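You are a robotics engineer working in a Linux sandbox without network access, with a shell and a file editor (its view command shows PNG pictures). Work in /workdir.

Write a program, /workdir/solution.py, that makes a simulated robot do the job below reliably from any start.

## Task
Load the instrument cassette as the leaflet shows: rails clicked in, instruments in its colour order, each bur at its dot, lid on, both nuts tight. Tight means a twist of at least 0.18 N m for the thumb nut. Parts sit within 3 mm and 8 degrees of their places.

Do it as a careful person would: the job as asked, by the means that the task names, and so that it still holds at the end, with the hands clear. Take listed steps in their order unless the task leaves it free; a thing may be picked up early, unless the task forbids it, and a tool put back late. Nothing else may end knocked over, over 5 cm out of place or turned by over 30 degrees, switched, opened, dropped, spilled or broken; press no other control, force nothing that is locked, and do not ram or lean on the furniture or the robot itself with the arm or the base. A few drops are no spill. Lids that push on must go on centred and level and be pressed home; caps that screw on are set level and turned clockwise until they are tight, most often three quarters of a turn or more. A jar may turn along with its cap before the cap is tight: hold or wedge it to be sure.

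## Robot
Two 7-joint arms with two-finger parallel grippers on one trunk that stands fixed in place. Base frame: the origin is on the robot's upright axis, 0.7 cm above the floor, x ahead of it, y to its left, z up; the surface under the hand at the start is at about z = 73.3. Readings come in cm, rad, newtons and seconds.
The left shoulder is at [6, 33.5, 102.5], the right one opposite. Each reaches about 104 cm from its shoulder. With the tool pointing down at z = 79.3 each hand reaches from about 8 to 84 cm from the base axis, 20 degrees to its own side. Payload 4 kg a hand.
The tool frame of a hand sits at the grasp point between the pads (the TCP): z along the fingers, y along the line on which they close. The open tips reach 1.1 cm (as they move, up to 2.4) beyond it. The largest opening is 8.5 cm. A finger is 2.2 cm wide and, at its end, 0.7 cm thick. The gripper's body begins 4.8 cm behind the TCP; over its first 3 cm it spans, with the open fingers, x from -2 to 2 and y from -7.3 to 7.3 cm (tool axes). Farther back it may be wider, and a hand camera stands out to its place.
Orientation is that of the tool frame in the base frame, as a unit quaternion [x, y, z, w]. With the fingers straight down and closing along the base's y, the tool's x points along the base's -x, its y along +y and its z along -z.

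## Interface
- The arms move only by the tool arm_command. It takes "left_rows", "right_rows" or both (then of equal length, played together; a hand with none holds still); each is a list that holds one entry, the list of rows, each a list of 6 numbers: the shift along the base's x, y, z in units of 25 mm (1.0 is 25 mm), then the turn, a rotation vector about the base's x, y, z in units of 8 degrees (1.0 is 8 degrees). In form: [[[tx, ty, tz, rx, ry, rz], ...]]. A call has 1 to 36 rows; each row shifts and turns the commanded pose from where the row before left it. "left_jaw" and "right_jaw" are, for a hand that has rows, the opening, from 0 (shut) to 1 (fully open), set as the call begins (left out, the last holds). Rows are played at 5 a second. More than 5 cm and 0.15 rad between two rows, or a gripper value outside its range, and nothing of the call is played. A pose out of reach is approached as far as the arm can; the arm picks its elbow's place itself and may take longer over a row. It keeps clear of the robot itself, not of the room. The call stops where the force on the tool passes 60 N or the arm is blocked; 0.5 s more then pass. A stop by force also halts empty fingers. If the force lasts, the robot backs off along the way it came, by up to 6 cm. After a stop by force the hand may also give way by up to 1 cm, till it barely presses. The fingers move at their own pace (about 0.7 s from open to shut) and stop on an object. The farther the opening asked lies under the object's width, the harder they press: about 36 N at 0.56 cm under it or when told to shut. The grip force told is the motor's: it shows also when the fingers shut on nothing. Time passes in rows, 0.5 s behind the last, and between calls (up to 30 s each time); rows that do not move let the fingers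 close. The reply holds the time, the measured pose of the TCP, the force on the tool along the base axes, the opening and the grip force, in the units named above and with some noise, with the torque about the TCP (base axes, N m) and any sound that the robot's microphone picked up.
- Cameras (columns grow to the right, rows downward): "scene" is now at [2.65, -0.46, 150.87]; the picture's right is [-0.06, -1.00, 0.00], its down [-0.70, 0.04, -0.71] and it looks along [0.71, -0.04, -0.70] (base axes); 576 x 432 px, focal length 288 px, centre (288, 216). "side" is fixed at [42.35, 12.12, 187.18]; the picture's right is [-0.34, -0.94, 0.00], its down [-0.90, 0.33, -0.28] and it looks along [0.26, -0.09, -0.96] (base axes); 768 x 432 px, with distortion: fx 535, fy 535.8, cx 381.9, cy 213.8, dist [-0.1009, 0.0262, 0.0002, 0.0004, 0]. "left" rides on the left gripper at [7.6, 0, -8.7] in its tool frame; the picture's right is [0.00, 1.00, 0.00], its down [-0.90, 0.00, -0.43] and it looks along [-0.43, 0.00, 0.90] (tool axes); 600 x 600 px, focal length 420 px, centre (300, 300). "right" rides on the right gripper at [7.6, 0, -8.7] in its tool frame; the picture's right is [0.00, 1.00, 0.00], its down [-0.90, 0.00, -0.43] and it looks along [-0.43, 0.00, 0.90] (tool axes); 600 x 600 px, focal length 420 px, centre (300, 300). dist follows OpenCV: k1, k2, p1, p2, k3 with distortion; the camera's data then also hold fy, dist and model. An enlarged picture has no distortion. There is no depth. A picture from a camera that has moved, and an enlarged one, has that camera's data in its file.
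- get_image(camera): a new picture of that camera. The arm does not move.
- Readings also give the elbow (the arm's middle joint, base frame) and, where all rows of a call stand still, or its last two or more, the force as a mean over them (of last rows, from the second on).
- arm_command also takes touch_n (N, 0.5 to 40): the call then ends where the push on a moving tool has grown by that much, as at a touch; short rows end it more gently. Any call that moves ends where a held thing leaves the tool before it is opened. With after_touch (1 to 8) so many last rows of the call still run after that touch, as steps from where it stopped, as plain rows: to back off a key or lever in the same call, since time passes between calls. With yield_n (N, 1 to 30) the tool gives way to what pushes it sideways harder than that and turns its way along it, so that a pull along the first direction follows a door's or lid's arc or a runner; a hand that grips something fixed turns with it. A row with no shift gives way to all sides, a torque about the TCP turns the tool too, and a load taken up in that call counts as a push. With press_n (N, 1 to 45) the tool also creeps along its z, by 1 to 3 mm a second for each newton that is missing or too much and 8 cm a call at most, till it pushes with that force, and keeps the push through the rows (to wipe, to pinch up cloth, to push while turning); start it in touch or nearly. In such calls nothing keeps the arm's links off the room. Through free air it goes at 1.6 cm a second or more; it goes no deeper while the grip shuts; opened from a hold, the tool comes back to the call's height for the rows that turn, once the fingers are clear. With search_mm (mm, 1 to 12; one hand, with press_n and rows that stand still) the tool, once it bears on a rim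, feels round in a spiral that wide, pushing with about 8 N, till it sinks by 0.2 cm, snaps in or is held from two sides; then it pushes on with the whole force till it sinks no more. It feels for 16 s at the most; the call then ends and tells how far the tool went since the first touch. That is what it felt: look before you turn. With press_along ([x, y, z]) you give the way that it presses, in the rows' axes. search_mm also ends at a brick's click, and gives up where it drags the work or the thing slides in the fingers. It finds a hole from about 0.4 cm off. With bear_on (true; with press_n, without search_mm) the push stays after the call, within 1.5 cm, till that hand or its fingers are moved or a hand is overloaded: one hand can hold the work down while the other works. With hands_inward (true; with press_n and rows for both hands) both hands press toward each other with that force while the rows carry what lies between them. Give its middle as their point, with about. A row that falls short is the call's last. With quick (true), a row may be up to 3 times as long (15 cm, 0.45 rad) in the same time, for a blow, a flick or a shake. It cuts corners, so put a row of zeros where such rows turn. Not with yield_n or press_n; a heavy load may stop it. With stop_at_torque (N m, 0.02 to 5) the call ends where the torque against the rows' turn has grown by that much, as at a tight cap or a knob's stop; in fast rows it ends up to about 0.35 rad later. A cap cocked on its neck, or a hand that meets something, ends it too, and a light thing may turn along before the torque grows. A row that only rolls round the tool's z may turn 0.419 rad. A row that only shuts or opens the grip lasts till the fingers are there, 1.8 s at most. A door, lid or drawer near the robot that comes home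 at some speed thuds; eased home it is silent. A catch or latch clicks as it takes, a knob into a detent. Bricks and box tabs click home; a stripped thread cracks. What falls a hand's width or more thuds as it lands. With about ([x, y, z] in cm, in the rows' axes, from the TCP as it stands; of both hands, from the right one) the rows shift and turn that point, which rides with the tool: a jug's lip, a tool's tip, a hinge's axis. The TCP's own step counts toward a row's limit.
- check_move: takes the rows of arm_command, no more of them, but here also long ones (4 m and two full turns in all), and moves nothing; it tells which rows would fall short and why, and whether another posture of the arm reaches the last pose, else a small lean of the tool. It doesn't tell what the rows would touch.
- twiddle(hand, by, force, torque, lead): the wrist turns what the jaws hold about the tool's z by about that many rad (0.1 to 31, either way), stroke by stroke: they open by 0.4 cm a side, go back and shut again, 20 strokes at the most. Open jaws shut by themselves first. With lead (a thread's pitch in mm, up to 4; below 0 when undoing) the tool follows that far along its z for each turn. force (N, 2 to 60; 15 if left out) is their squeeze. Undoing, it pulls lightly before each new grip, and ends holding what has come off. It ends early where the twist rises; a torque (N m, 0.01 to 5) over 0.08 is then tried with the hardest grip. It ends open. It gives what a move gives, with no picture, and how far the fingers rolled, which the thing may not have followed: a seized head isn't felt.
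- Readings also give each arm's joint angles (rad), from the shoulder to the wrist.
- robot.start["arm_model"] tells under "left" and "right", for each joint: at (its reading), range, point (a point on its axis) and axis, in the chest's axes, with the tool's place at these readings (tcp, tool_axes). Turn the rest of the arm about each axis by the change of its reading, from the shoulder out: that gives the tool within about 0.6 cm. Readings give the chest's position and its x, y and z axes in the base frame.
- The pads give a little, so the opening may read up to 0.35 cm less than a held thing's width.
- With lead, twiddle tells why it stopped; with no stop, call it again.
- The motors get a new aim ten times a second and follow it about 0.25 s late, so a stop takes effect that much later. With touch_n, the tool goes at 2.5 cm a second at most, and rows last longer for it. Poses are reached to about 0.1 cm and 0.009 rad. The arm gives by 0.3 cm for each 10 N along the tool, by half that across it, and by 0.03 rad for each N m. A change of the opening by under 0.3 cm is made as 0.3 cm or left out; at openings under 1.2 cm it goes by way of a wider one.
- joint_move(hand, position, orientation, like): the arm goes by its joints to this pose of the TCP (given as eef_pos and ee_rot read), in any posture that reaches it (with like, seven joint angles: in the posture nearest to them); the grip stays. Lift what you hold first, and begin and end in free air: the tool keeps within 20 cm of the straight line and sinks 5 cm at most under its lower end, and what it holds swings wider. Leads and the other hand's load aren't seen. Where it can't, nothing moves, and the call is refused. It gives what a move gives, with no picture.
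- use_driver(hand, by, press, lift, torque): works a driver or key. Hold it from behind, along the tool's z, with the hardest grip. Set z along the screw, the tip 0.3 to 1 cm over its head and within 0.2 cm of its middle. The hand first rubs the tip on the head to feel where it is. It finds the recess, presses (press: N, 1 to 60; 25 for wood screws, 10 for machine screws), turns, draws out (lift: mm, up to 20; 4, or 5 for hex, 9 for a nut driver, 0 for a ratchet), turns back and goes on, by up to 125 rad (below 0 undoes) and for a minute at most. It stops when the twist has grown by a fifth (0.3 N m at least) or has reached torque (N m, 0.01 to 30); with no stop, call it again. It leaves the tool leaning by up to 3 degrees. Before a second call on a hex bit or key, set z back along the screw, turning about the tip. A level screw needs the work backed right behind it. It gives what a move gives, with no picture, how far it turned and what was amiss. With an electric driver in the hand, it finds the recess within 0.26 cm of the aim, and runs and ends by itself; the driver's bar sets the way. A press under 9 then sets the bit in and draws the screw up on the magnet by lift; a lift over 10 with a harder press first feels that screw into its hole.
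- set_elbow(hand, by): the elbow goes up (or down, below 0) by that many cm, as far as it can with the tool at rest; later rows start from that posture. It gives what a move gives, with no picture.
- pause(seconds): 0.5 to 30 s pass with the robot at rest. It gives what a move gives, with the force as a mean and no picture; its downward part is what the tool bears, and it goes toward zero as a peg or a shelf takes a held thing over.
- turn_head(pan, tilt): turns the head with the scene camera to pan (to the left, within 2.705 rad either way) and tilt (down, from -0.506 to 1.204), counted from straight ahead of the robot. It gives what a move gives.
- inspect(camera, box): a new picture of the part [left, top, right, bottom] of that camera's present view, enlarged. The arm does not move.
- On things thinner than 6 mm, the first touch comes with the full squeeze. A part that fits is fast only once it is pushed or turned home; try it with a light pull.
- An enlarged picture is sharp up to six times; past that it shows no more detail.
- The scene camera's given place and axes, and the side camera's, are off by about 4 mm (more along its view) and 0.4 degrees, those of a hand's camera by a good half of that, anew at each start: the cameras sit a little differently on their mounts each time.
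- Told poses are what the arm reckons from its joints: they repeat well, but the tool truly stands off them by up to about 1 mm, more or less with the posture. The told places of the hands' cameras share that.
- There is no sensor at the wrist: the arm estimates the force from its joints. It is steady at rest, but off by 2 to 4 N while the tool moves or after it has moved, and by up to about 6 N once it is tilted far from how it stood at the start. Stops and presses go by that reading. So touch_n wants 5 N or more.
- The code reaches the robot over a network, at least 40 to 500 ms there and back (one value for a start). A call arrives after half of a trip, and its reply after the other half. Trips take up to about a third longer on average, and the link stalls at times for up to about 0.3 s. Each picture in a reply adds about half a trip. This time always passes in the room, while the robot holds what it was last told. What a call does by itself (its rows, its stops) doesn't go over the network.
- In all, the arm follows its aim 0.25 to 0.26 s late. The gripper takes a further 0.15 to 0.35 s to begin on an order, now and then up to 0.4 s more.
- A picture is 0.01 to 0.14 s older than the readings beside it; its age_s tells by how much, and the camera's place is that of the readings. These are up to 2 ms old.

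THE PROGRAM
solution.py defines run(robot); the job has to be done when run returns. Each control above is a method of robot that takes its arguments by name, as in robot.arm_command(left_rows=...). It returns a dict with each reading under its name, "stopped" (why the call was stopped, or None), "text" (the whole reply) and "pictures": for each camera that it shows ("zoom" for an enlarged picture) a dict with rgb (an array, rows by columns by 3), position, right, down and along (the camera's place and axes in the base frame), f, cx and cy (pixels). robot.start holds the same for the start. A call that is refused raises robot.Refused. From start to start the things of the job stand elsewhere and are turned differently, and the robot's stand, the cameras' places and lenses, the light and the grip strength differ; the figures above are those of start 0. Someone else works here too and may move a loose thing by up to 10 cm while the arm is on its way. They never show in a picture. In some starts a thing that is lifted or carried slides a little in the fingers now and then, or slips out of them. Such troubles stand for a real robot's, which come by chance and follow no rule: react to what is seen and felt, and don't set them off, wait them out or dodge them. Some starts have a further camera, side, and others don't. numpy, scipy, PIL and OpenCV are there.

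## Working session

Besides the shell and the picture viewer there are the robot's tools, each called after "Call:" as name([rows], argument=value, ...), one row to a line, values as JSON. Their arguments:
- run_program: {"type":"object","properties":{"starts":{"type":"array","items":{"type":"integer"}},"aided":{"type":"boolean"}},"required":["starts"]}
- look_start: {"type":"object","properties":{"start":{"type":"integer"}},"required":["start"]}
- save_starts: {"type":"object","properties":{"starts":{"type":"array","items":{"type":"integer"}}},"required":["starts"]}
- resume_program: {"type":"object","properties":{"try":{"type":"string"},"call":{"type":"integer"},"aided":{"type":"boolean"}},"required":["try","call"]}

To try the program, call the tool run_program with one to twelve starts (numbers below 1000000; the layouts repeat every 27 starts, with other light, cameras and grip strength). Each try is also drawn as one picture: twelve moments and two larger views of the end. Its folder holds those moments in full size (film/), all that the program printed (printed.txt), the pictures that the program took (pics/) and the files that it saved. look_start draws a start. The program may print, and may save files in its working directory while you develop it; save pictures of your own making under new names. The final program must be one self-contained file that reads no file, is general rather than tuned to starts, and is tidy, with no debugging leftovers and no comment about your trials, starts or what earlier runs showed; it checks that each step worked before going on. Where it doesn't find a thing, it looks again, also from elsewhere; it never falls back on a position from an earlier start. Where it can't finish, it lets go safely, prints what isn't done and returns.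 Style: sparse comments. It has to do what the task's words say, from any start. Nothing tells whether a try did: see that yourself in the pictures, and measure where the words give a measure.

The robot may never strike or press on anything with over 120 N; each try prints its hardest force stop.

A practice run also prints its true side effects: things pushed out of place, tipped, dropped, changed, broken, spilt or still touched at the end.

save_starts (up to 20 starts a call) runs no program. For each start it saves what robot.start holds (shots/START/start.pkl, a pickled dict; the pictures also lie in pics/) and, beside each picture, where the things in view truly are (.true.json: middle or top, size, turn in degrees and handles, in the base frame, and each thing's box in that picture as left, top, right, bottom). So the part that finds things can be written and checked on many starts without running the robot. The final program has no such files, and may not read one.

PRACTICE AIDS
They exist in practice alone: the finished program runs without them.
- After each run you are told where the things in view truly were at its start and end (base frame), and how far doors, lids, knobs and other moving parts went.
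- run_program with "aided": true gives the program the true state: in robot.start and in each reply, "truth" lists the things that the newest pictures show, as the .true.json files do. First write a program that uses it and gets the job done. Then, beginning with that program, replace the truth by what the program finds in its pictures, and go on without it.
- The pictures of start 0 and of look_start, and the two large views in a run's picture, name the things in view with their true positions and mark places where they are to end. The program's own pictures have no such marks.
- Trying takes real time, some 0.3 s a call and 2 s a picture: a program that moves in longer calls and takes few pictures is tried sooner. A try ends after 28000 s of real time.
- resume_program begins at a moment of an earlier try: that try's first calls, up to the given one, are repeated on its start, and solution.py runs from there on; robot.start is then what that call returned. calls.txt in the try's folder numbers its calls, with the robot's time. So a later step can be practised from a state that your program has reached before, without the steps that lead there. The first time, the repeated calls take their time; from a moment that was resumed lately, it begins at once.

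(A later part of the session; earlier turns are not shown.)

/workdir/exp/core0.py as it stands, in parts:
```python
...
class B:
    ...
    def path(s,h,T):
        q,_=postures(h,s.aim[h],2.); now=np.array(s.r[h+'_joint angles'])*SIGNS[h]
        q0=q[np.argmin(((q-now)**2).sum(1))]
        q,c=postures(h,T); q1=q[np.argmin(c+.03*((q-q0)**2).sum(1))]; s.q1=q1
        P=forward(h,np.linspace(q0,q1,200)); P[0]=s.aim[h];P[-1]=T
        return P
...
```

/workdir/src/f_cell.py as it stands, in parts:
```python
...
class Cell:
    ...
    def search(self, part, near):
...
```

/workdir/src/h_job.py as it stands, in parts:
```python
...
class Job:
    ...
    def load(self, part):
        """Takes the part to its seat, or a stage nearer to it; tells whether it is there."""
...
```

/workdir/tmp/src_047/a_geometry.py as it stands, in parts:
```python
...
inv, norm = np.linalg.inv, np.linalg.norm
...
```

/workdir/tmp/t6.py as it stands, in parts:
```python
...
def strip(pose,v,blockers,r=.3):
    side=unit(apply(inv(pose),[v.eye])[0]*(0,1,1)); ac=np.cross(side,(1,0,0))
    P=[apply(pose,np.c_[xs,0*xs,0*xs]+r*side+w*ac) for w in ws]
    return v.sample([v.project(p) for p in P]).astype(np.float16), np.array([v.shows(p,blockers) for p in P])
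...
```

```bash
cd /workdir; cat src/f_cell.py
```

```text
# ---------------------------------------------------------------- the workplace: finding things

ROUGH_TABLE = 73.3
PRINTED_HUES = {'red': (-15, 13), 'orange': (15, 35), 'yellow': (38, 65), 'green': (85, 150), 'purple': (240, 300)}
DOT_TINTS = {'grey': (.93, .94, .98), 'gold': (1.09, .91, .47), 'white': (1.27, 1.25, 1.26),
             'brown': (.74, .52, .46), 'pink': (1.2, .84, .99), 'black': (.4, .4, .41)}


class Cell:
    """What is known of the table and the things on it, and how it is found out."""

    def __init__(self, robot):
        self.robot, self.readings = robot, dict(robot.start)
        self.arms = [Arm(self, 'left'), Arm(self, 'right')]
        self.head = Camera(self, 'scene')
        self.table = ROUGH_TABLE
        self.surveyed = False
        self.fast = False                         # the part in work was heard to click in, or felt to be tight
        self.last_goal = None                     # the arm that travelled last, and where to
        self.cassette, self.leaflet = Thing('cassette', CASSETTE), Thing('leaflet', LEAFLET)
        self.boards = [Thing('plain board', PLAIN_BOARD), Thing('tool board', TOOL_BOARD)]
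        self.rails = [Rail('right rail', -RAIL_Y), Rail('left rail', RAIL_Y)]
        self.block, self.lid = Block(), Lid()
        self.instruments = [Instrument(colour) for colour in PRINTED_HUES]
        self.burs = [Bur(colour) for colour in BURS]
        self.nuts = [Nut('left nut', STUD_Y), Nut('right nut', -STUD_Y)]

    @property
    def parts(self):
        return [*self.rails, self.block, *self.instruments, *self.burs, self.lid, *self.nuts]

    @property
    def travel_height(self):
        return self.table + 8

    def call(self, control, **arguments):
        reply = getattr(self.robot, control)(**arguments)
        self.readings.update(reply)
        for sound in re.findall('snap|click|pop', str(reply.get('heard'))):
            self.fast = sound != 'pop'
        return reply

    def obstacles(self, *but):
        but += tuple(arm.held for arm in self.arms)
        return [(thing.shape, thing.pose) for thing in [self.cassette, self.leaflet, *self.boards, *self.parts]
                if thing.pose is not None and thing not in but]

    def tall_things(self):
        return [] if self.leaflet.pose is None else [(LEAFLET, self.leaflet.pose)]

    def nearest_arm(self, point):
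        return min(self.arms, key=lambda arm: norm(point - arm.shoulder))

    def best_stance(self, arm, poses, costs, points, obstacles, others=None):
        """The cheapest tool pose that shows the arm the points and keeps it off these postures of the other."""
        joints, strain = arm.posture(poses)
        costs = costs + strain + .4 * abs(joints - arm.joints).max(1)
        if others is not None:
            costs += (np.maximum(0, ELBOW_ROOM + 10 - arm.room(joints, others)) / 3) ** 2
        hand = gripper(arm.opening)
        costs[hand.lowest(poses) < self.travel_height - 1] = np.inf
        best, least = None, np.inf
        for i in np.argsort(costs)[:400]:
            if costs[i] >= least:
                break
            camera = poses[i] @ CAMERA
            local = apply(inv(camera), points)
            hidden = (abs(local[:, :2]) > .68 * local[:, 2:]).any(1)
            for shape, pose in [(hand, poses[i]), *obstacles]:
                hidden |= shape.hides(pose, camera[:3, 3], points)
            if costs[i] + 6 * hidden.mean() < least and arm.clearance(poses[i:i + 1], obstacles)[0] > 3:
                best, least = poses[i], costs[i] + 6 * hidden.mean()
        if best is None:
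            raise Setback('there is no place to look from')
        return best

    @staticmethod
    def stances(target, distances, elevations):
        """Tool poses whose cameras have the target in the part of the picture that the fingers leave free."""
        distance, elevation, azimuth, roll = every(distances, elevations, ALL_ROUND, ALL_ROUND[::2])
        cameras = (shift(*target) @ turn('z', azimuth) @ turn('y', 90 - elevation) @ DOWN @ shift(0, 0, -distance)
                   @ turn('z', roll) @ turn('x', -12))
        return cameras @ inv(CAMERA), abs(distance / distances[0] - 1) * 3 + abs(elevation - elevations[0]) / 20

    def go_over(self, arm, target, distance, points=None):
        poses, costs = self.stances(target, (distance, 1.2 * distance), (90, 80, 70, 60, 50))
        points = [target] if points is None else points
        arm.travel(self.best_stance(arm, poses, costs, points, self.tall_things()), FULL_OPENING)

    def survey(self):
        for arm in self.arms:
            arm.travel(arm.home)
        overview = self.find_boards()
        self.cassette.pose = shift(*np.mean([board.pose[:3, 3] for board in self.boards], axis=0))
        for arm, board in zip(self.arms, self.boards):
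            self.cassette.pose = self.find_cassette(arm, self.cassette.pose)
            self.calibrate(arm)
            self.find_leaflet(overview)
            self.survey_board(board)
        self.read_leaflet()
        self.surveyed = True
        return True

    def find_boards(self):
        pan, tilt = self.readings['head pan, tilt']
        for aside in (0, .35, -.35):
            if aside:
                self.call('turn_head', pan=pan + aside, tilt=tilt)
            plane = self.head.look().footprint(self.table + 1)[0]
            view = self.head.look(plane[:3, 3] + (5, 0, 0), 140)
            scale, reach = 5, 70
            wood = np.uint8(likeness(view.flatten(plane, reach, scale), 'wood') > .5)
            wood = cv2.morphologyEx(cv2.medianBlur(wood, 5), cv2.MORPH_CLOSE, np.ones((3 * scale,) * 2))
            squares = [plane @ shift(x / scale - reach, y / scale - reach, -1) @ turn('z', (45 - angle) % 90 - 45)
                       for (y, x), sides, angle in map(cv2.minAreaRect, cv2.findContours(
                           wood, cv2.RETR_EXTERNAL, cv2.CHAIN_APPROX_SIMPLE)[0])
                       if 20 * scale < min(sides) and max(sides) < 33 * scale]
            if len(squares) >= 2:
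                squares = sorted(squares, key=lambda pose: apart(pose, plane)[0])[:2]
                for board, pose in zip(self.boards, sorted(squares, key=lambda pose: -pose[1, 3])):
                    board.pose = pose
                return view
        raise Setback('the boards with the parts are not in sight')

    def find_cassette(self, arm, near):
        """Looks around till it has measured the cassette, or its lid on it, from right above."""
        places = [shift(x, y, 0) @ near for x, y in ((0, 0), (-10, 0), (0, -10), (0, 10), (8, 0))] * 2
        for _ in range(len(places)):
            place = places.pop(0)
            self.go_over(arm, place[:3, 3], 30, apply(place, box(11, 11, 0)))
            view = arm.camera.look()
            for reach, height in itertools.product((13, 20), (FLOOR, RIM + LID_TOP)[:1 + self.surveyed]):
                pose = fit_grid(view, place, height, reach=reach)
                if pose is not None and abs(pose[2, 3] - self.table) < (.6 if self.surveyed else 3):
                    if apart(pose, place)[0] < 2:
                        return pose
                    places.insert(0, levelled(pose))
                    break
        raise Setback('the cassette is not in sight')

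    def calibrate(self, arm):
        """Corrects the camera's mount, so that it shows the fingers where they are and the cassette level."""
        tool, camera = arm.tool, arm.camera
        views = [camera.look(apply(tool, [(0, 4.5 * side, .2)])[0], 5.5) for side in (1, -1)]
        for view in views:
            view.blockers = []
        seen, share = best_of(fit(pads(arm.opening), tool @ shift(0, 0, z), views, (.25, .25, .3, 0, 0, 0))
                              for z in np.linspace(-1, 1, 7))
        if share < .7:
            raise Setback(f'the {arm.name} camera does not show its fingers')
        tip = apply(tool, [UP])[0]
        level = frame(Rotation.from_rotvec(np.cross(self.cassette.pose[:3, 2], UP)), tip) @ shift(*-tip)
        change = level @ tool @ inv(seen)
        camera.correction = camera.correction @ inv(views[0].pose) @ change @ views[0].pose
        self.cassette.pose = levelled(change @ self.cassette.pose)
        self.table = self.cassette.pose[2, 3]

    def find_leaflet(self, view):
        foot = shift(*self.cassette.pose[:3, 3] + (24, 0, .3))
        starts = foot @ shift(0, np.arange(-10, 11, 4), 0) @ turn('y', 30)
        self.leaflet.pose = best_of(fit(LEAFLET, start, [view], (4, 5, .1, 0, 1.5, 6), foot) for start in starts)[0]

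    def read_leaflet(self):
        """Gives each instrument its notch, from the colour bars in the leaflet's fourth picture."""
        panel, scale = self.leaflet.pose @ shift(0, 13.5, 13.5) @ turn('y', 90), 16
        for arm in (*self.arms, None):
            flat = self.head.look(panel[:3, 3], 30).flatten(panel, 8, scale)
            hue, saturation, _ = cv2.split(cv2.cvtColor(flat, cv2.COLOR_RGB2HSV))
            bars = [ndimage.gaussian_filter(np.float32(((hue - low) % 360 < high - low) & (saturation > .22)),
                                            (.3 * scale, 1.5 * scale))
                    for low, high in (PRINTED_HUES[part.colour] for part in self.instruments)]
            places = np.array([np.unravel_index(bar.argmax(), bar.shape) for bar in bars]) / scale
            order = np.argsort(places[:, 0])
            if min(bar.max() for bar in bars) > .08 and (abs(np.diff(places[order], axis=0) - (.65, 0)) < (.4, 1.5)).all():
                self.instruments = [self.instruments[i] for i in order]
                for notch, part in zip(range(2, -3, -1), self.instruments):
                    part.seat = shift(RAIL_X + notch * NOTCH_PITCH, 0, FLOOR + 1.15) @ turn('z', 90)
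                return
            if arm:
                arm.travel(arm.home)
        raise Setback('the leaflet cannot be read')

    def read_dots(self):
        """Gives each bur its hole, from the dots on the block."""
        block, arm = self.block, self.nearest_arm(self.boards[1].centre)
        dots, beside = (np.transpose(every(BLOCK_HOLES, y, 1.5)) for y in (.75, -.7))
        for distance in (24, 30, 38):
            self.go_over(arm, block.centre, distance, apply(raised(block.pose, .2), dots))
            view = arm.camera.look(block.centre, 17)
            pose = fit(BLOCK, block.pose, [view], (.2, .2, .2, .5, .5, .5))[0]
            tints = np.array([view.tint(dot, .2).ravel() / view.tint(blue, .2).ravel()[2]
                              for dot, blue in zip(apply(pose, dots), apply(pose, beside))])
            misses = ((np.array([DOT_TINTS[part.colour] for part in self.burs])[:, None] - tints) ** 2).sum(2)
            burs, holes = linear_sum_assignment(misses)
            if np.sort(misses[burs, holes])[-2] < .12:
                for part, hole in zip(self.burs, holes):
                    part.seat = block.seat @ shift(BLOCK_HOLES[hole], 0, .3)
                return
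        raise Setback('the dots on the block cannot be told apart')

    def survey_board(self, board):
        """Measures the board, and looks on and around it for the parts whose places are not known."""
        arm = self.arms[self.boards.index(board)]
        board.pose[2, 3] = self.table
        self.go_over(arm, board.centre, 38, apply(board.pose, box(16, 16, 0)))
        view = arm.camera.look()
        board.pose = best_of(fit(board.shape, board.pose, [view], (off, off, .05, 0, 0, 2 * off))
                             for off in (.5, 1, 1, 4, 4))[0]
        for part in self.parts:
            if part.pose is None and part not in self.burs:
                pose = self.guess(part, [view], board.centre)[0]
                if pose is not None and apart(pose, board.pose)[0] < 30:
                    part.pose = pose
        if board.shape is TOOL_BOARD:
            views = [arm.camera.look(place, 24) for place in apply(board.pose, [(10, 8, 1), (10, -8, 1)])]
            board.pose = fit(TOOL_BOARD, board.pose, views, (.15, .15, .02, 0, 0, .4))[0]
            for part in self.burs:
                if part.pose is None:
                    part.pose = best_of(self.guess(part, [view], board.centre) for view in views)[0]
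                    self.settle(part, view.eye, 1.5)

    def starts(self, part, view):
        """Rough poses at which the view may show the part, each with its spread, its axes and what hides it."""
        shape = part.shape
        if part.pose is not None and part.seat is not None and self.offset(part, part.pose)[0] < 1:
            yield raised(self.seat_of(part), .4), (.2, .2, .4, *[10 / shape.radius] * 3), None, self.obstacles(part)
        if isinstance(part, Bur):
            spots = spot_burs(view.without(self.obstacles(*self.boards, *self.burs)), shape, self.table + 1.1)
            if view.shows(apply(self.cassette.pose, lathe((RIM, 0), (RIM, 6)))).any():
                spots += spot_burs(view.without(self.tall_things()), shape, self.table + RIM)
            for pose in spot_upright(view, shape, self.boards[1].pose):
                if self.has_colour(part, pose, view):
                    yield pose, (.2, .2, .1, 1.5, 1.5, 0), None, [(TOOL_BOARD, self.boards[1].pose)]
        else:
            twins = [other for other in self.parts if other is not part and other.shape is shape and other.pose is not None]
            spots = [spot for spot in spot_patches(view, shape, self.table + shape.centres[0, 2] + 1)
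                     if all(norm(twin.centre[:2] - spot[:2, 3]) > 2 for twin in twins)]
        for spot, lying in itertools.product(spots, part.lies):
            lying, ray = lying @ shift(*-(shape.centres[0] if shape is NUT else shape.middle)), spot[:3, 3] - view.eye
            spot = shift(*ray / ray[2] * min(0, self.table + .8 - shape.lowest(spot @ lying))) @ spot
            yield spot @ lying, part.spread, spot, ()

    @staticmethod
    def has_colour(part, pose, view):
        head = apply(pose, part.shape.centres[:1])
        if not view.shows(head)[0]:
            return False
        tint = view.tint(head[0], .4)
        shade = 'black' if tint.max() < .45 else 'grey' if tint.max() < .93 else 'white'
        return likeness(tint, part.colour).item() > .4 and part.colour not in {'black', 'grey', 'white'} - {shade}

    def guess(self, part, views, near):
        """The part's pose from one view or two, or None, and how good a find it is."""
        view, best, most = views[0], None, 0
        if part is self.lid:
            for spot in spot_patches(view, LID, self.table + 5):
                start = raised(spot, -4.6) @ turn('z', -90 if spot[1, 0] > 0 else 90)
                pose = fit_grid(view, start, LID_TOP)
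                if pose is not None and apart(pose, start)[0] < 3:
                    return pose, 1
            return best, most
        for start, *hints in [*self.starts(part, view)] * len(views):
            pose, share = part.fit(start, views, *hints)
            afloat = np.clip(abs(part.shape.lowest(pose) - self.table - .4) - .8, 0, 2)
            merit = (share + np.mean([part.credit(pose, view) for view in views]) - .07 * afloat
                     - .003 * norm(apply(start, [part.shape.middle]) - near))
            if share > part.least_share and merit > most and (part not in self.burs or self.has_colour(part, pose, view)):
                best, most = part.tidy(pose), merit
        return best, most

    def examine(self, part):
        """Measures the part, about where it is believed to be, from two places of a camera."""
        arm, size = self.nearest_arm(part.centre), 2 * part.shape.radius + 4
        corners, board = part.shape.points[::5], self.boards[1]
        self.go_over(arm, part.centre, max(22, 1.1 * size), apply(part.pose, corners))
        if part in self.burs and part.shape.gap(part.pose[None], TOOL_BOARD, board.pose)[0] < 3:
            seen = fit(TOOL_BOARD, board.pose, [arm.camera.look()], (.4, .4, 0, 0, 0, 1), shift(*part.centre))
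            board.pose = best_of([seen, (board.pose, .65)])[0]
        for _ in range(2):
            expected = part.centre
            view = arm.camera.look(expected, size)
            part.pose = self.guess(part, [view], expected)[0]
            if part.pose is None:
                part.pose = self.guess(part, [arm.camera.look(expected, size + 20)], expected)[0]
                return False
            if norm((part.centre - expected)[:2]) < 1.5:
                break
        if part is not self.lid:
            angle, length = every(ALL_ROUND, (11, 8))
            steps = turn('z', heading(part.pose[:3, part.long_axis]) + angle)[:, :3, 0] * length[:, None]
            costs = abs(np.cos(np.radians(angle))) * 1.5 - length / 5
            arm.travel(self.best_stance(arm, shift(*steps.T) @ arm.aim, costs, apply(raised(part.pose, .3), corners),
                                        self.obstacles(part)))
            part.pose = self.guess(part, [view, arm.camera.look(part.centre, size)], part.centre)[0]
        self.settle(part, view.eye, .5)
        return part.pose is not None

    def settle(self, part, eye, most):
        """Moves the part along the line of sight onto the table or a board, by so much at most."""
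        if part.pose is None:
            return
        points, ray = apply(part.pose, part.shape.points), eye - part.centre
        ground = np.full(len(points), self.table)
        for board in self.boards:
            *outline, half_height = board.shape.halves[0]
            ground += 2 * half_height * (abs(apply(inv(board.pose), points)[:, :2]) + .3 < outline).all(1)
        sunk = (ground - points[:, 2]).max()
        if -.3 < sunk < most:
            part.pose = shift(*sunk * ray / ray[2]) @ part.pose

    def locate(self, part):
        board = self.boards[part in (self.block, *self.instruments, *self.burs)]
        near = board.centre if part.pose is None else part.centre
        for _ in range(3):
            if part.pose is not None and self.examine(part):
                return
        part.pose = None
        if norm(near - board.centre) < 22:
            self.survey_board(board)
        if part.pose is None or not self.examine(part):
            self.search(part, near)

    def search(self, part, near):
        middle = np.mean([board.centre for board in self.boards], axis=0)
        places = middle + np.transpose(every((-22, -4, 14, 30), np.arange(-50, 51, 20), 0))
        x, y, _ = apply(inv(levelled(self.leaflet.pose)), places).T
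        places = places[(x < 3) | (abs(y) > 22)]
        for place in [near, *sorted(places, key=lambda place: norm(place - near))]:
            arm = self.nearest_arm(place)
            self.go_over(arm, place, 32, place + box(10, 10, 0))
            part.pose = self.guess(part, [arm.camera.look(place, 26 + 2 * part.shape.radius)], place)[0]
            if part.pose is not None and self.examine(part):
                return
        raise Setback(f'the {part.name} is not in sight')

    def is_stuck(self, part):
        """Whether the part is a bur that stands in the wood of the rack, beside its holes."""
        x, y, _ = (inv(self.boards[1].pose) @ part.pose)[:3, 3]
        return part in self.burs and part.pose[2, 2] > .5 and abs(x - RACK_X) < .7 and .6 < abs(y - RACK_HOLES).min() < 2.2

    def base_of(self, part):
        """The thing against which the part's place is measured."""
        return self.block if part in self.burs else self.lid if part in self.nuts else self.cassette

    def seat_of(self, part):
        """The part's final pose; of equal ones, the nearest."""
        seats = self.cassette.pose @ part.seat @ part.symmetries
        return seats[apart(seats, part.pose)[1].argmin()]

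    def offset(self, part, pose):
        """How far from its seat that pose is: sideways, upward at its highest end, and in angle."""
        error = inv(self.seat_of(part)) @ pose
        ends = apply(error, part.shape.points) - part.shape.points
        angle = np.degrees(np.arccos(min(1, error[2, 2]))) if isinstance(part, Round) else apart(error, np.eye(4))[1]
        return norm(apply(error, [part.shape.middle])[0, :2]), ends[:, 2].max(), angle

    def move_work(self, pose):
        """The cassette is now at that pose, with all that is in it."""
        motion = levelled(pose) @ inv(self.cassette.pose)
        for thing in [self.cassette, *(part for part in self.parts if part.seated)]:
            thing.pose = motion @ thing.pose

    def follow_cassette(self):
        if self.surveyed:
            self.move_work(self.find_cassette(self.nearest_arm(self.cassette.centre), self.cassette.pose))

    def register(self, arm, base):
        """The motion that takes the base from where the arm's camera shows it to where it is believed to be."""
        if base is self.block:
            held = [body for arm in self.arms for body in arm.obstacles()[1:]]
            seen, share = fit(BLOCK, base.pose, [arm.camera.look(base.centre, 18)], (.2, .2, .15, .3, .3, .5),
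                              blockers=self.obstacles(base) + held)
            seen = seen if share > .55 else None
        else:
            seen = fit_grid(arm.camera.look(base.centre, 25), base.pose, LID_TOP if base is self.lid else FLOOR)
        if seen is None:
            return None
        expected, arm.sightings[base] = np.array([base.pose, arm.sightings.get(base, base.pose)]), seen
        distance, angle = apart(seen, expected)
        if ((norm((seen - expected)[:, :2, 3], axis=1) > .65) | (distance > 1.2) | (angle > 3)).all():
            raise Setback('the cassette has moved')
        return base.pose @ inv(seen)

    def post_watcher(self, holder, tools, part, pose):
        """Sets the other hand's camera on the part, as the holder will have it at the last of these tool poses."""
        watcher = holder.other
        points = apply(pose, np.transpose(every(0, 0, (.1, .6, 1.2, 1.8))) if isinstance(part, Round) else part.shape.points)
        target = points.mean(0)
        poses, costs = self.stances(target, (30, 38), (45, 35, 55))
        poses, costs = np.concatenate([[watcher.aim], poses]), np.r_[-.5, costs]
        rays = (poses @ CAMERA)[:, :3, 3] - target
        costs += 4 * (1 - norm(np.cross(unit(rays), unit((tools[-1] @ CAMERA)[:3, 3] - target)), axis=1))
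        costs += np.maximum(0, (watcher.side * tools[:, 1, 3]).max() - watcher.side * poses[:, 1, 3]) / 20
        costs[(norm(rays, axis=1) > 44) | (abs(unit(rays)[:, 2] - .68) > .2)] = np.inf
        stance = self.best_stance(watcher, poses, costs, points, [*self.obstacles(part), (gripper(2), tools[-1])],
                                  np.linspace(*holder.posture(tools)[0], 5))
        if (stance != watcher.aim).any():
            watcher.travel(stance, FULL_OPENING)
        watcher.watching = True
```

```bash
cd /workdir; cat > tmp/slips.py <<'E'
import pickle,glob,re,sys,os
import numpy as np
NAMES={'grey bur':'tapered bur','gold bur':'diamond bur','white bur':'ceramic bur','brown bur':'coarse sanding bur','pink bur':'fine sanding bur','black bur':'polishing bur','lid':'cassette lid','bur block':'bur block','red instrument':'blunt probe','yellow instrument':'small curette','green instrument':'groove file','purple instrument':'edge lifter','orange instrument':'packing spatula','left rail':'silicone rail','right rail':'silicone rail','left nut':'thumb nut','right nut':'thumb nut'}
n=0
for d in sorted(glob.glob('runs/0*_start*')):
    if not os.path.exists(d+'/out.txt') or not os.path.exists(d+'/log.pkl'): continue
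    lines=open(d+'/out.txt').read().split('\n')
    ev=[];part=None
    for l in lines:
        m=re.search(r'> take (\w+ ?\w*)',l)
        if m: part=m.group(1).strip()
        if 'left the tool' in l and part:
            m=re.search(r'#(\d+) .*?\[(.*?)\]',l)
            if m: ev.append((int(m.group(1)),part,np.array(m.group(2).split(),float)))
    n+=1
    if not ev: continue
    try: L=pickle.load(open(d+'/log.pkl','rb'))
    except Exception: continue
    for c,part,p in ev:
        if 'instr' not in part and ' bur' not in part: continue
        seen=[t['centre'] for l in L if c<l[0]<c+14 and isinstance(l[4],dict) for t in l[4].get('truth') or [] if t['name']==NAMES.get(part) and l[1] in ('inspect','get_image')]
        print(d[5:],c,part,p.round(0),seen[0] if seen else None, round(float(np.linalg.norm(np.array(seen[0][:2])-p[:2]))) if seen else '')
print(n)
E
python3 tmp/slips.py | cut -c1-120 | head -90
```

```text
009_start15 172 red instrument [61. -6. 85.] [54.3, -11.2, 75.4] 8
015_start16 360 gold bur [ 65. -11.  86.] [65.1, -11.7, 76.2] 1
015_start17 294 grey bur [46. -1. 84.] [49.4, 4.0, 74.3] 6
015_start17 468 gold bur [ 78. -41.  81.] [79.1, -41.4, 74.6] 1
016_start10 139 orange instrument [72.  1. 84.] [72.4, -3.4, 75.8] 5
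016_start11 315 grey bur [ 74. -21.  77.] [74.3, -21.8, 74.5] 1
016_start11 395 white bur [51. -2. 84.] [51.9, -0.2, 73.5] 3
016_start13 370 white bur [ 86. -37.  78.] [85.7, -37.6, 75.1] 1
016_start17 566 brown bur [ 78. -11.  84.] [84.6, -26.2, 74.5] 17
016_start2 549 brown bur [ 71. -29.  77.] [71.3, -27.3, 75.0] 1
016_start2 650 black bur [ 45. -17.  78.] [43.7, -17.4, 74.1] 2
016_start7 428 brown bur [ 76. -24.  78.] [76.1, -20.7, 76.0] 4
016_start8 375 grey bur [ 70. -32.  78.] [70.3, -33.5, 75.6] 1
017_start35 279 grey bur [ 70. -35.  78.] [69.9, -33.4, 74.8] 2
017_start35 434 brown bur [ 73. -38.  84.] [80.8, -36.6, 74.2] 8
017_start41 371 white bur [ 51. -17.  78.] [47.1, -25.8, 74.3] 10
017_start48 494 black bur [ 70. -39.  78.] [69.7, -37.6, 75.3] 1
017_start52 622 white bur [ 78. -42.  77.] [78.2, -39.7, 74.5] 2
017_start52 645 white bur [ 77. -38.  77.] [76.9, -41.3, 74.5] 3
017_start53 428 brown bur [66. -8. 86.] [71.3, -0.7, 74.5] 9
018_start39 497 brown bur [ 73. -34.  81.] [73.7, -33.1, 75.9] 1
018_start39 512 brown bur [ 74. -33.  80.] [74.0, -35.6, 76.0] 3
018_start39 529 brown bur [ 72. -23.  86.] [73.4, -25.8, 75.9] 3
018_start39 544 brown bur [ 73. -23.  86.] [74.7, -25.7, 75.9] 3
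018_start39 557 brown bur [ 75. -26.  79.] [73.8, -23.9, 76.0] 2
018_start39 574 brown bur [ 74. -24.  83.] [74.0, -23.9, 75.9] 0
018_start39 587 brown bur [ 73. -24.  80.] [74.5, -23.8, 75.9] 1
018_start39 604 brown bur [ 74. -24.  86.] [74.6, -23.8, 75.9] 1
018_start39 619 brown bur [ 74. -24.  86.] [74.9, -23.3, 75.9] 1
018_start39 632 brown bur [ 74. -23.  80.] [75.0, -23.3, 75.9] 1
018_start39 647 brown bur [ 74. -24.  80.] [75.3, -22.9, 75.9] 1
018_start39 679 brown bur [ 73. -19.  86.] [75.7, -25.2, 76.0] 7
018_start39 721 brown bur [62. -5. 83.] [64.2, -6.1, 78.0] 2
018_start39 1056 pink bur [ 40. -25.  84.] [38.2, -26.8, 73.9] 2
018_start39 1296 black bur [ 47. -18.  84.] [40.7, -16.6, 73.8] 6
018_start42 202 green instrument [39.  4. 78.] [38.8, 4.1, 74.4] 0
018_start43 406 white bur [ 73. -31.  81.] [73.8, -33.4, 75.2] 2
018_start46 346 white bur [ 77. -45.  78.] [78.7, -42.6, 75.2] 3
018_start55 300 grey bur [ 72. -18.  79.] [72.1, -17.8, 75.6] 0
040_start39 198 green instrument [ 55. -24.  84.] [52.6, -29.4, 75.3] 6
040_start56 366 white bur [ 71. -36.  78.] [70.2, -34.4, 75.0] 2
040_start59 538 white bur [48. -6. 86.] [38.3, -11.7, 74.7] 11
045_start30 398 gold bur [ 68. -14.  86.] [73.1, -12.3, 74.9] 6
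045_start39 361 grey bur [ 70. -28.  80.] [70.6, -28.1, 74.7] 1
045_start44 378 grey bur [66. -9. 86.] [71.1, -2.9, 75.5] 7
045_start44 545 brown bur [54.  5. 86.] [48.0, 9.9, 75.6] 7
045_start63 295 grey bur [ 60. -22.  85.] [66.4, -18.9, 75.0] 7
045_start75 515 black bur [ 70. -39.  80.] [69.7, -37.5, 74.4] 2
045_start75 530 black bur [ 70. -39.  77.] [70.0, -37.4, 74.4] 1
048_start205 437 white bur [ 73. -31.  78.] [74.6, -33.4, 76.2] 3
049_start216 204 green instrument [61. -4. 84.] [18.1, 1.6, 5.1] 44
049_start219 414 white bur [ 45. -23.  77.] [42.3, -22.8, 74.7] 3
155
```

```bash
cd /workdir; cat src/b_shapes.py; sed -n 1,222p src/e_parts.py
```

```text
# ---------------------------------------------------------------- the hand and the parts

FULL_OPENING = 8.5


def fingertip(opening):
    """How far the fingertips reach beyond the TCP."""
    return np.sqrt(5.75 ** 2 - (opening / 2 - .57) ** 2) - 3.35


def gripper(opening):
    half, tip = opening / 2, fingertip(opening)
    finger = [box(1.1, (half, half + .7), (tip - 3.8, tip)),
              box(.7, (half, half + 1.1), (tip - 3.8, tip - .55)),
              box(.7, (half, half + 1.35), (tip - 3.8, tip - 1.05)),
              box(1.5, (half, half + 2.2), (tip - 5, tip - 3.3)),
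              box(2, (half, half + 3.6), (tip - 6.5, tip - 4.1)),
              box(2, (0, max(half + 3.2, 6.2)), (-9.5, tip - 6))]
    body = [box(3.8, 3.8, (-20, -6.4)), box((3, 10), 1.4, (-11.5, -8.3)), box((-5.5, 0), 2, (-12.5, -8)),
            box((0, 8.5), 4.6, (-16.5, -13.4)), box(5, 5, (-36, -14))]
    return Shape(*(('black', piece) for piece in finger + [piece * (1, -1, 1) for piece in finger] + body))


def pads(opening):
    """The finger pads as the hand's camera sees them, with rounded tips."""
    arc, tip = np.linspace(0, np.pi / 2, 5), fingertip(opening) + .12
    profile = [*zip(.68 + .4 * np.cos(arc), tip - .4 + .4 * np.sin(arc)), (1.08, tip - 3.75)]
    pad = np.array([(side * x, opening / 2 + y, z) for x, z in profile for side in (1, -1) for y in (.02, .69)])
    return Shape(('any', pad), ('any', pad * (1, -1, 1)))


def bur(colour, *head):
    return Shape((colour, lathe(*head)), ('any', lathe((0, .08), (.06, .135), (1.9, .135), sides=12)))


def instrument(colour):
    along_x = turn('y', 90)
    return Shape((colour, apply(along_x, lathe((-5.47, .35), (-4.8, .5), (4.8, .5), (5.47, .35)))),
                 (None, box(8.6, .35, .15)))


def tooth(x0, x1):
    return np.vstack([box((x0, x1), .6, (.65, 1.55)), box((x0 + .18, x1 - .18), .6, (1.55, 1.8))])


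def prism(corners, z):
    return np.array([(x, y, height) for x, y in corners for height in z])


def walls(x, y, z, thick):
    return [(None, piece * (side, side, 1)) for side in (1, -1)
            for piece in (box((x - thick, x), y, z), box(x, (y - thick, y), z))]


NOTCH_PITCH, HOLE_PITCH, DOT_PITCH, DOT_COUNT = 2.25, 2.1, .8, np.array([18, 22])
FLOOR, RIM, STUD_TOP, LID_TOP = .5, 1.7, 3.6, 3.4
RAIL_X, RAIL_Y, BLOCK_X, BLOCK_Y, STUD_Y, RACK_X = -1.69, 4, 5.8, -.4, 12.1, 11.2
THREAD_PITCH, TIGHT = 1, .18                      # of the nuts, in mm and N m

CASSETTE = Shape((None, box(8, 9.6, (0, FLOOR))), (None, box(1.4, 7, (0, .8)) + (BLOCK_X, BLOCK_Y, 0)),
                 *((None, box(6, .9, (0, .8)) + (RAIL_X, y, 0)) for y in (RAIL_Y, -RAIL_Y)),
                 *walls(8, 9.6, (0, RIM), .3),
                 *((None, box(1.2, (9.6 * side, 13.3 * side), (0, RIM))) for side in (1, -1)),
                 *((None, box(.3, .3, (RIM, STUD_TOP)) + (0, STUD_Y * side, 0)) for side in (1, -1)))
LID = Shape(('teal', box(.7, 2.5, (LID_TOP, 5.1))), (None, box(8, 9.6, (0, LID_TOP))), (None, box(1.2, 13.3, (0, .3))))
RAIL = Shape(('teal', np.vstack([box(5.7, .6, (.15, .65)), box(5.55, .45, (0, .15))])),
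             *(('teal', tooth(max(x - .6, -5.7), min(x + .6, 5.7))) for x in np.arange(-2.5, 3) * NOTCH_PITCH))
BLOCK_HOLES, RACK_HOLES = 5.65 - HOLE_PITCH * np.arange(6), 4.2 * np.arange(-2.5, 3)
BLOCK = Shape(('blue', prism([(6.7, 1.1), (6.7, -1.1), (-6.7, -1.1), (-6.7, .3), (-5.9, 1.1)], (0, 1.5))),
              *(('mark', lathe((1.5, .26)) + (x, .75, 0)) for x in BLOCK_HOLES))
NUT = Shape(('blue', lathe((2.8, 1.26), (4, 1.26))), ('any', lathe((0, .65), (2.8, .65))), ('mark', lathe((4, .35))))
LEAFLET = Shape(('any', box((0, .1), 21, (0, 29.8))))
PLAIN_BOARD = Shape(('wood', box(13.47, 13.33, (0, .8))))
TOOL_BOARD = Shape(*PLAIN_BOARD.pieces, ('mark', box(1.1, 12.6, (.8, 2)) + (RACK_X, 0, 0)),
                   *((None, box((-12.5, 6.5), (y - .5, y + .5), (.8, 1.5))) for y in (-.5, 7.5)),
                   *((None, box(.2, .5, (1.5, 2.4)) + (x + side, y, 0))
                     for x, side, y in zip(*every(range(-11, 6, 4), (-.8, .8), (-.5, 7.5)))))
BURS = {
    'grey': bur('grey', (1.93, .28), (2.13, .5), (2.95, .45), (3.45, .22), (3.51, .1)),
    'gold': bur('gold', (1.92, .25), (2.07, .5), (3.38, .5), (3.56, .33)),
    'white': bur('white', (1.86, .22), (2.22, .41), (2.95, .52), (3.31, .45), (3.48, .2)),
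    'brown': bur('brown', (1.84, .45), (1.93, .65), (3.13, .65), (3.43, .48), (3.58, .18)),
    'pink': bur('pink', (1.87, .38), (1.97, .55), (3.12, .55), (3.41, .39), (3.47, .2)),
    'black': bur('black', (1.89, .35), (1.99, .5), (2.78, .5), (3.33, .3), (3.54, .1)),
}


# ---------------------------------------------------------------- how each part is held and seated

GRASP = np.dtype([('pose', float, (4, 4)), *((field, float) for field in ('width', 'opening', 'give', 'cost', 'shut'))])
ALL_ROUND = np.arange(0, 360, 15)


def grasps(pinches, width, opening, give, cost, shut=0):
    """Grasps in a part's frame.

    A pinch lies between the fingertips, give is how much higher it may be taken, shut is the opening asked to hold it.
    """
    table = np.zeros(len(pinches), GRASP)
    for field, value in zip(GRASP.names, (pinches @ shift(0, 0, -fingertip(width)), width, opening, give, cost, shut)):
        table[field] = value
    return table


def from_above(width, opening, floor, give, places=(0,), yaws=(0, 180), leans=(0, 10, 20, 30, 40), cost=0):
    """Grasps of an upright part that reach down to that height on it."""
    x, yaw, lean = every(places, yaws, np.union1d(leans, np.negative(leans)))
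    height = floor + 1.1 * abs(np.sin(np.radians(lean)))
    return grasps(shift(x, 0, height) @ turn('z', yaw) @ turn('y', lean) @ DOWN, width, opening, give,
                  cost + abs(x) / 3 + (lean / 25) ** 2)


def from_aside(radius, height, opening, give, slants=(0, 20, 28, 36, 44), slide=.62, cost=0):
    """Grasps of a round part lying down. Slanted ones take it with the pads' lower corners."""
    roll, way, slant = every(ALL_ROUND, (1, -1), np.union1d(slants, np.negative(slants)))
    slide = slide * way * np.sign(slant)
    depth = (radius - (1.1 - abs(slide)) * abs(np.sin(np.radians(slant)))) / np.cos(np.radians(slant))
    pinches = shift(0, 0, height) @ turn('z', roll) @ turn('y', way * (90 - slant)) @ DOWN @ shift(slide, 0, depth)
    return grasps(pinches, 2 * radius, opening, give, cost + (slant / 50) ** 2)


def by_the_shank(radius, length, opening, give, slants):
    """Grasps from aside in which the pads keep off the head."""
    table = np.concatenate([from_aside(radius, height, opening, give, slants, cost=2) for height in (.5, 1.2)])
    pad_corners = apply(table['pose'], box(1.1, 0, fingertip(2 * radius) - np.array([0, .4 + 2 * radius])))
    return table[pad_corners[..., 2].max(1) < length]


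def by_the_ends(low, high, depth, slides):
    """Grasps of a round part lying down that close along its axis and reach so far past it."""
    roll, way, slide = every(ALL_ROUND, (90, -90), slides)
    pinches = shift(0, 0, (low + high) / 2) @ turn('z', roll) @ turn('x', way) @ shift(slide, 0, depth)
    return grasps(pinches, high - low, high - low + .8, .3, 3 + abs(slide))


def overturned(table, middle, rolls):
    """Grasps from above, measured from the part's middle, for a part that has rolled over by each of these angles."""
    rolls, table = np.repeat(rolls, len(table)), np.tile(table, len(rolls))
    table['pose'] = shift(0, 0, middle) @ turn('x', rolls) @ table['pose']
    return table


class Thing:
    def __init__(self, name, shape, pose=None):
        self.name, self.shape, self.pose = name, shape, pose

    @property
    def centre(self):
        return apply(self.pose, [self.shape.middle])[0]


class Part(Thing):
    """Something to be loaded. Its seat is its final pose in the cassette's frame."""

    long_axis = 0                                 # which of its own axes that is
    lies = np.eye(4)[None]                        # the ways in which it may be found lying
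    rests = np.eye(4)[None]                       # how it may be put down, best first; from a slant it falls over
    symmetries = np.eye(4)[None]
    spread = (.3, .3, .6, 12, 4, 2)               # how far a first guess of its pose may be off
    least_share = .6                              # the share of its outline that a picture must show
    entry = .4                                    # how far over its seat it is still free
    let_go = 0                                    # how far over its seat the fingers may have to leave it
    leeway = .2                                   # how far over its seat it may seem to be when it is home
    slack = .3                                    # and how far aside of it
    dip = .1                                      # how much deeper than their grasp the fingers aim
    force = 40                                    # the push, in N, that takes it home
    locks = False                                 # whether it must be heard or felt to be fast
    press_at = (0,)                               # where along its length it is pushed
    rolls = False                                 # whether a fingertip can roll it out of a corner
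    snug = False                                  # its grasps are made to just fit between rim and neighbours

    def __init__(self, name, shape, seat=None):
        super().__init__(name, shape)
        self.seat, self.seated = seat, False
        self.dead_ends = []                       # places at which no grasp would do

    def fit(self, pose, views, spread, axes=None, blockers=()):
        return fit(self.shape, pose, views, spread, axes, blockers)

    def tidy(self, pose):
        """Of the poses that look the same, the one that the grasps are written for."""
        return pose

    def credit(self, pose, view):
        """What speaks for or against the pose, beyond its outline."""
        return 0


class Rail(Part):
    lies = turn('x', np.arange(-135, 181, 45))
    rests = turn('x', [0, 90, -90, 133, -133])
    symmetries = turn('z', [0, 180])
    locks, press_at = True, (-NOTCH_PITCH / 2, NOTCH_PITCH / 2)

    def __init__(self, name, y):
        super().__init__(name, RAIL, shift(RAIL_X, y, FLOOR))
        x, side, yaw = every((0, -NOTCH_PITCH, NOTCH_PITCH), (1, -1), (1, -1))
        in_notches = (shift(x, -.6 * side, 1.8) @ turn('x', 45 * side) @ turn('z', 90 * yaw) @ DOWN
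                      @ shift(-.4 * side * yaw, 0, .8))
        self.grasps = np.concatenate([
            from_above(1.2, 2.2, .7, .2, places=(0, -1.1, 1.1, -3.4, 3.4)),
            grasps(in_notches, 3.45, 3.78, .15, 1 + abs(x) / 2, shut=2.9),
            overturned(from_above(1.8, 2.8, -.45, .4, places=(0, -3, 3), cost=1), .9, (90, -90)),
            overturned(from_above(1.2, 2.2, 0, .3, places=(0, -3, 3), cost=1), .9, (180,))])


class Block(Part):
    lies = turn('z', [0, 180] * 4) @ turn('x', np.repeat([0, 90, 180, 270], 2))
    rests = turn('x', [0, 43, -43, 0, 0]) @ turn('y', [0, 0, 0, 72, -72])
    entry, snug = .5, True

    def __init__(self):
        super().__init__('bur block', BLOCK, shift(BLOCK_X, BLOCK_Y, FLOOR) @ turn('z', 90))
        self.grasps = np.concatenate([
            from_above(2.2, 3.2, .75, .2, places=(0, -2, 2, -4, 4)),
            overturned(from_above(1.5, 2.5, .1, .3, places=(0, -3, 3), leans=(0, 15), cost=1), .75, (90, -90)),
            overturned(from_above(2.2, 3.2, -.4, .3, places=(-5, 5), leans=(45,), cost=1), .75, (180,))])

    def credit(self, pose, view):
        dots_and_gaps = apply(pose, np.transpose(every(np.linspace(*BLOCK_HOLES[[0, -1]], 11), .75, 1.5)))
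        blue = likeness(view.sample([view.project(dots_and_gaps)]), 'blue')[0]
        faces_camera = pose[:3, 2] @ unit(view.eye - pose[:3, 3]) > .2
        return .4 * faces_camera * (blue[1::2].mean() - blue[::2].mean() - .5)


class Instrument(Part):
    spread = (.3, .3, .6, 0, 3, 2)
    entry, slack, force, snug, rolls = 1.1, .23, 25, True, True

    def __init__(self, colour):
        super().__init__(f'{colour} instrument', instrument(colour))
        self.colour = colour
        self.grasps = np.concatenate([from_above(1, opening, -.4, .15, places=(0, -1.5, 1.5), cost=cost)
                                      for opening, cost in ((2, 0), (1.5, 1))])

    def fit(self, pose, views, spread, axes=None, blockers=()):
        for _ in range(2):
            pose, share = super().fit(pose, views, spread, axes, blockers)
            error = lengthwise_error(self.shape.halves[0, 0], pose, views, blockers)
            pose = pose @ shift(error, 0, 0)
            if abs(error) < .15:
                break
        return pose, share

    def tidy(self, pose):
        along = pose[:3, 0] * (1 if pose[1, 0] > 0 else -1)
        return shift(*pose[:3, 3]) @ turn('z', heading(along)) @ turn('y', -np.degrees(np.arcsin(along[2])))


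class Round(Part):
    long_axis, rolls = 2, True
    symmetries = turn('z', ALL_ROUND)

    def tidy(self, pose):
        tilt = np.degrees(np.arccos(np.clip(pose[2, 2], -1, 1)))
        return shift(*pose[:3, 3]) @ turn('z', heading(pose[:3, 2])) @ turn('y', tilt)


class Bur(Round):
    lies, rests = turn('y', [83, 92, 103]), turn('y', [90])
    spread, least_share = (.15, .15, .7, 0, 5, 5), .74
    entry, let_go, dip, force = 1.2, .4, .22, 15

    def __init__(self, colour):
        super().__init__(f'{colour} bur', BURS[colour])
        self.colour = colour
        head, radius = self.shape.pieces[0][1], self.shape.halves[0, 0]
        widest = head[head[:, 0] > radius - .065, 2].mean()
        lies_level = colour != 'white'
        self.grasps = np.concatenate([
            from_above(2 * radius, 2 * radius + 1, 2, .3, yaws=ALL_ROUND),
            from_aside(radius, widest, 2 * radius + 1, .3),
            from_aside(radius, widest, 2 * radius + .4, .3, cost=1),
            *(from_aside(radius, widest + off, 2 * radius + .4, .3, (0,), cost=1.5) for off in (-.8, .8)),
            by_the_shank(.15, 1.8, 1.25, .06, (0, 8, 20)),
            by_the_ends(.02, 3.52, .4, (0, -.5, .5) * lies_level)])


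class Lid(Part):
    entry, leeway, slack, force = STUD_TOP - RIM, .4, .5, 15

    def __init__(self):
        super().__init__('lid', LID, shift(0, 0, RIM))
        self.grasps = np.concatenate([from_above(1.4, 3, LID_TOP + .3, 0, yaws=(90, 270)),
                                      from_above(5, 6.4, LID_TOP + .3, 0, cost=.5)])


class Nut(Round):
    lies = np.concatenate([turn('y', [0, 180]), turn('z', np.arange(0, 360, 20)) @ turn('y', 77)])
    rests = turn('y', [0, 90])
    spread = (.4, .4, 1, 3, 3, 7)
    entry, let_go, locks = 1.6, .4, True

    def __init__(self, name, y):
        super().__init__(name, NUT, shift(0, y, RIM + .3))
        self.grasps = np.concatenate([
            from_above(2.5, 3.6, 3, 0, yaws=ALL_ROUND, leans=(0,)),
            from_above(2.5, 3.1, 2.8, .3, yaws=ALL_ROUND, leans=(15, 30), cost=2),
            from_aside(1.25, 3.4, 3.6, .8, slide=0, cost=1),
            from_aside(1.25, 3.4, 3, .8, slide=0, cost=2),
            by_the_shank(.65, 2.7, 2, .45, (0, 12, 24, 36)),
            by_the_ends(0, 4, .4, (0, -.7, .7)),
            by_the_ends(2.8, 4, -.75, (0, -.7, .7)),
            overturned(from_above(1.3, 2.3, .6, 0, yaws=ALL_ROUND, cost=2), 2, (180,))])

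    def credit(self, pose, view):
        return .07 * (pose[2, 2] > .8)
```

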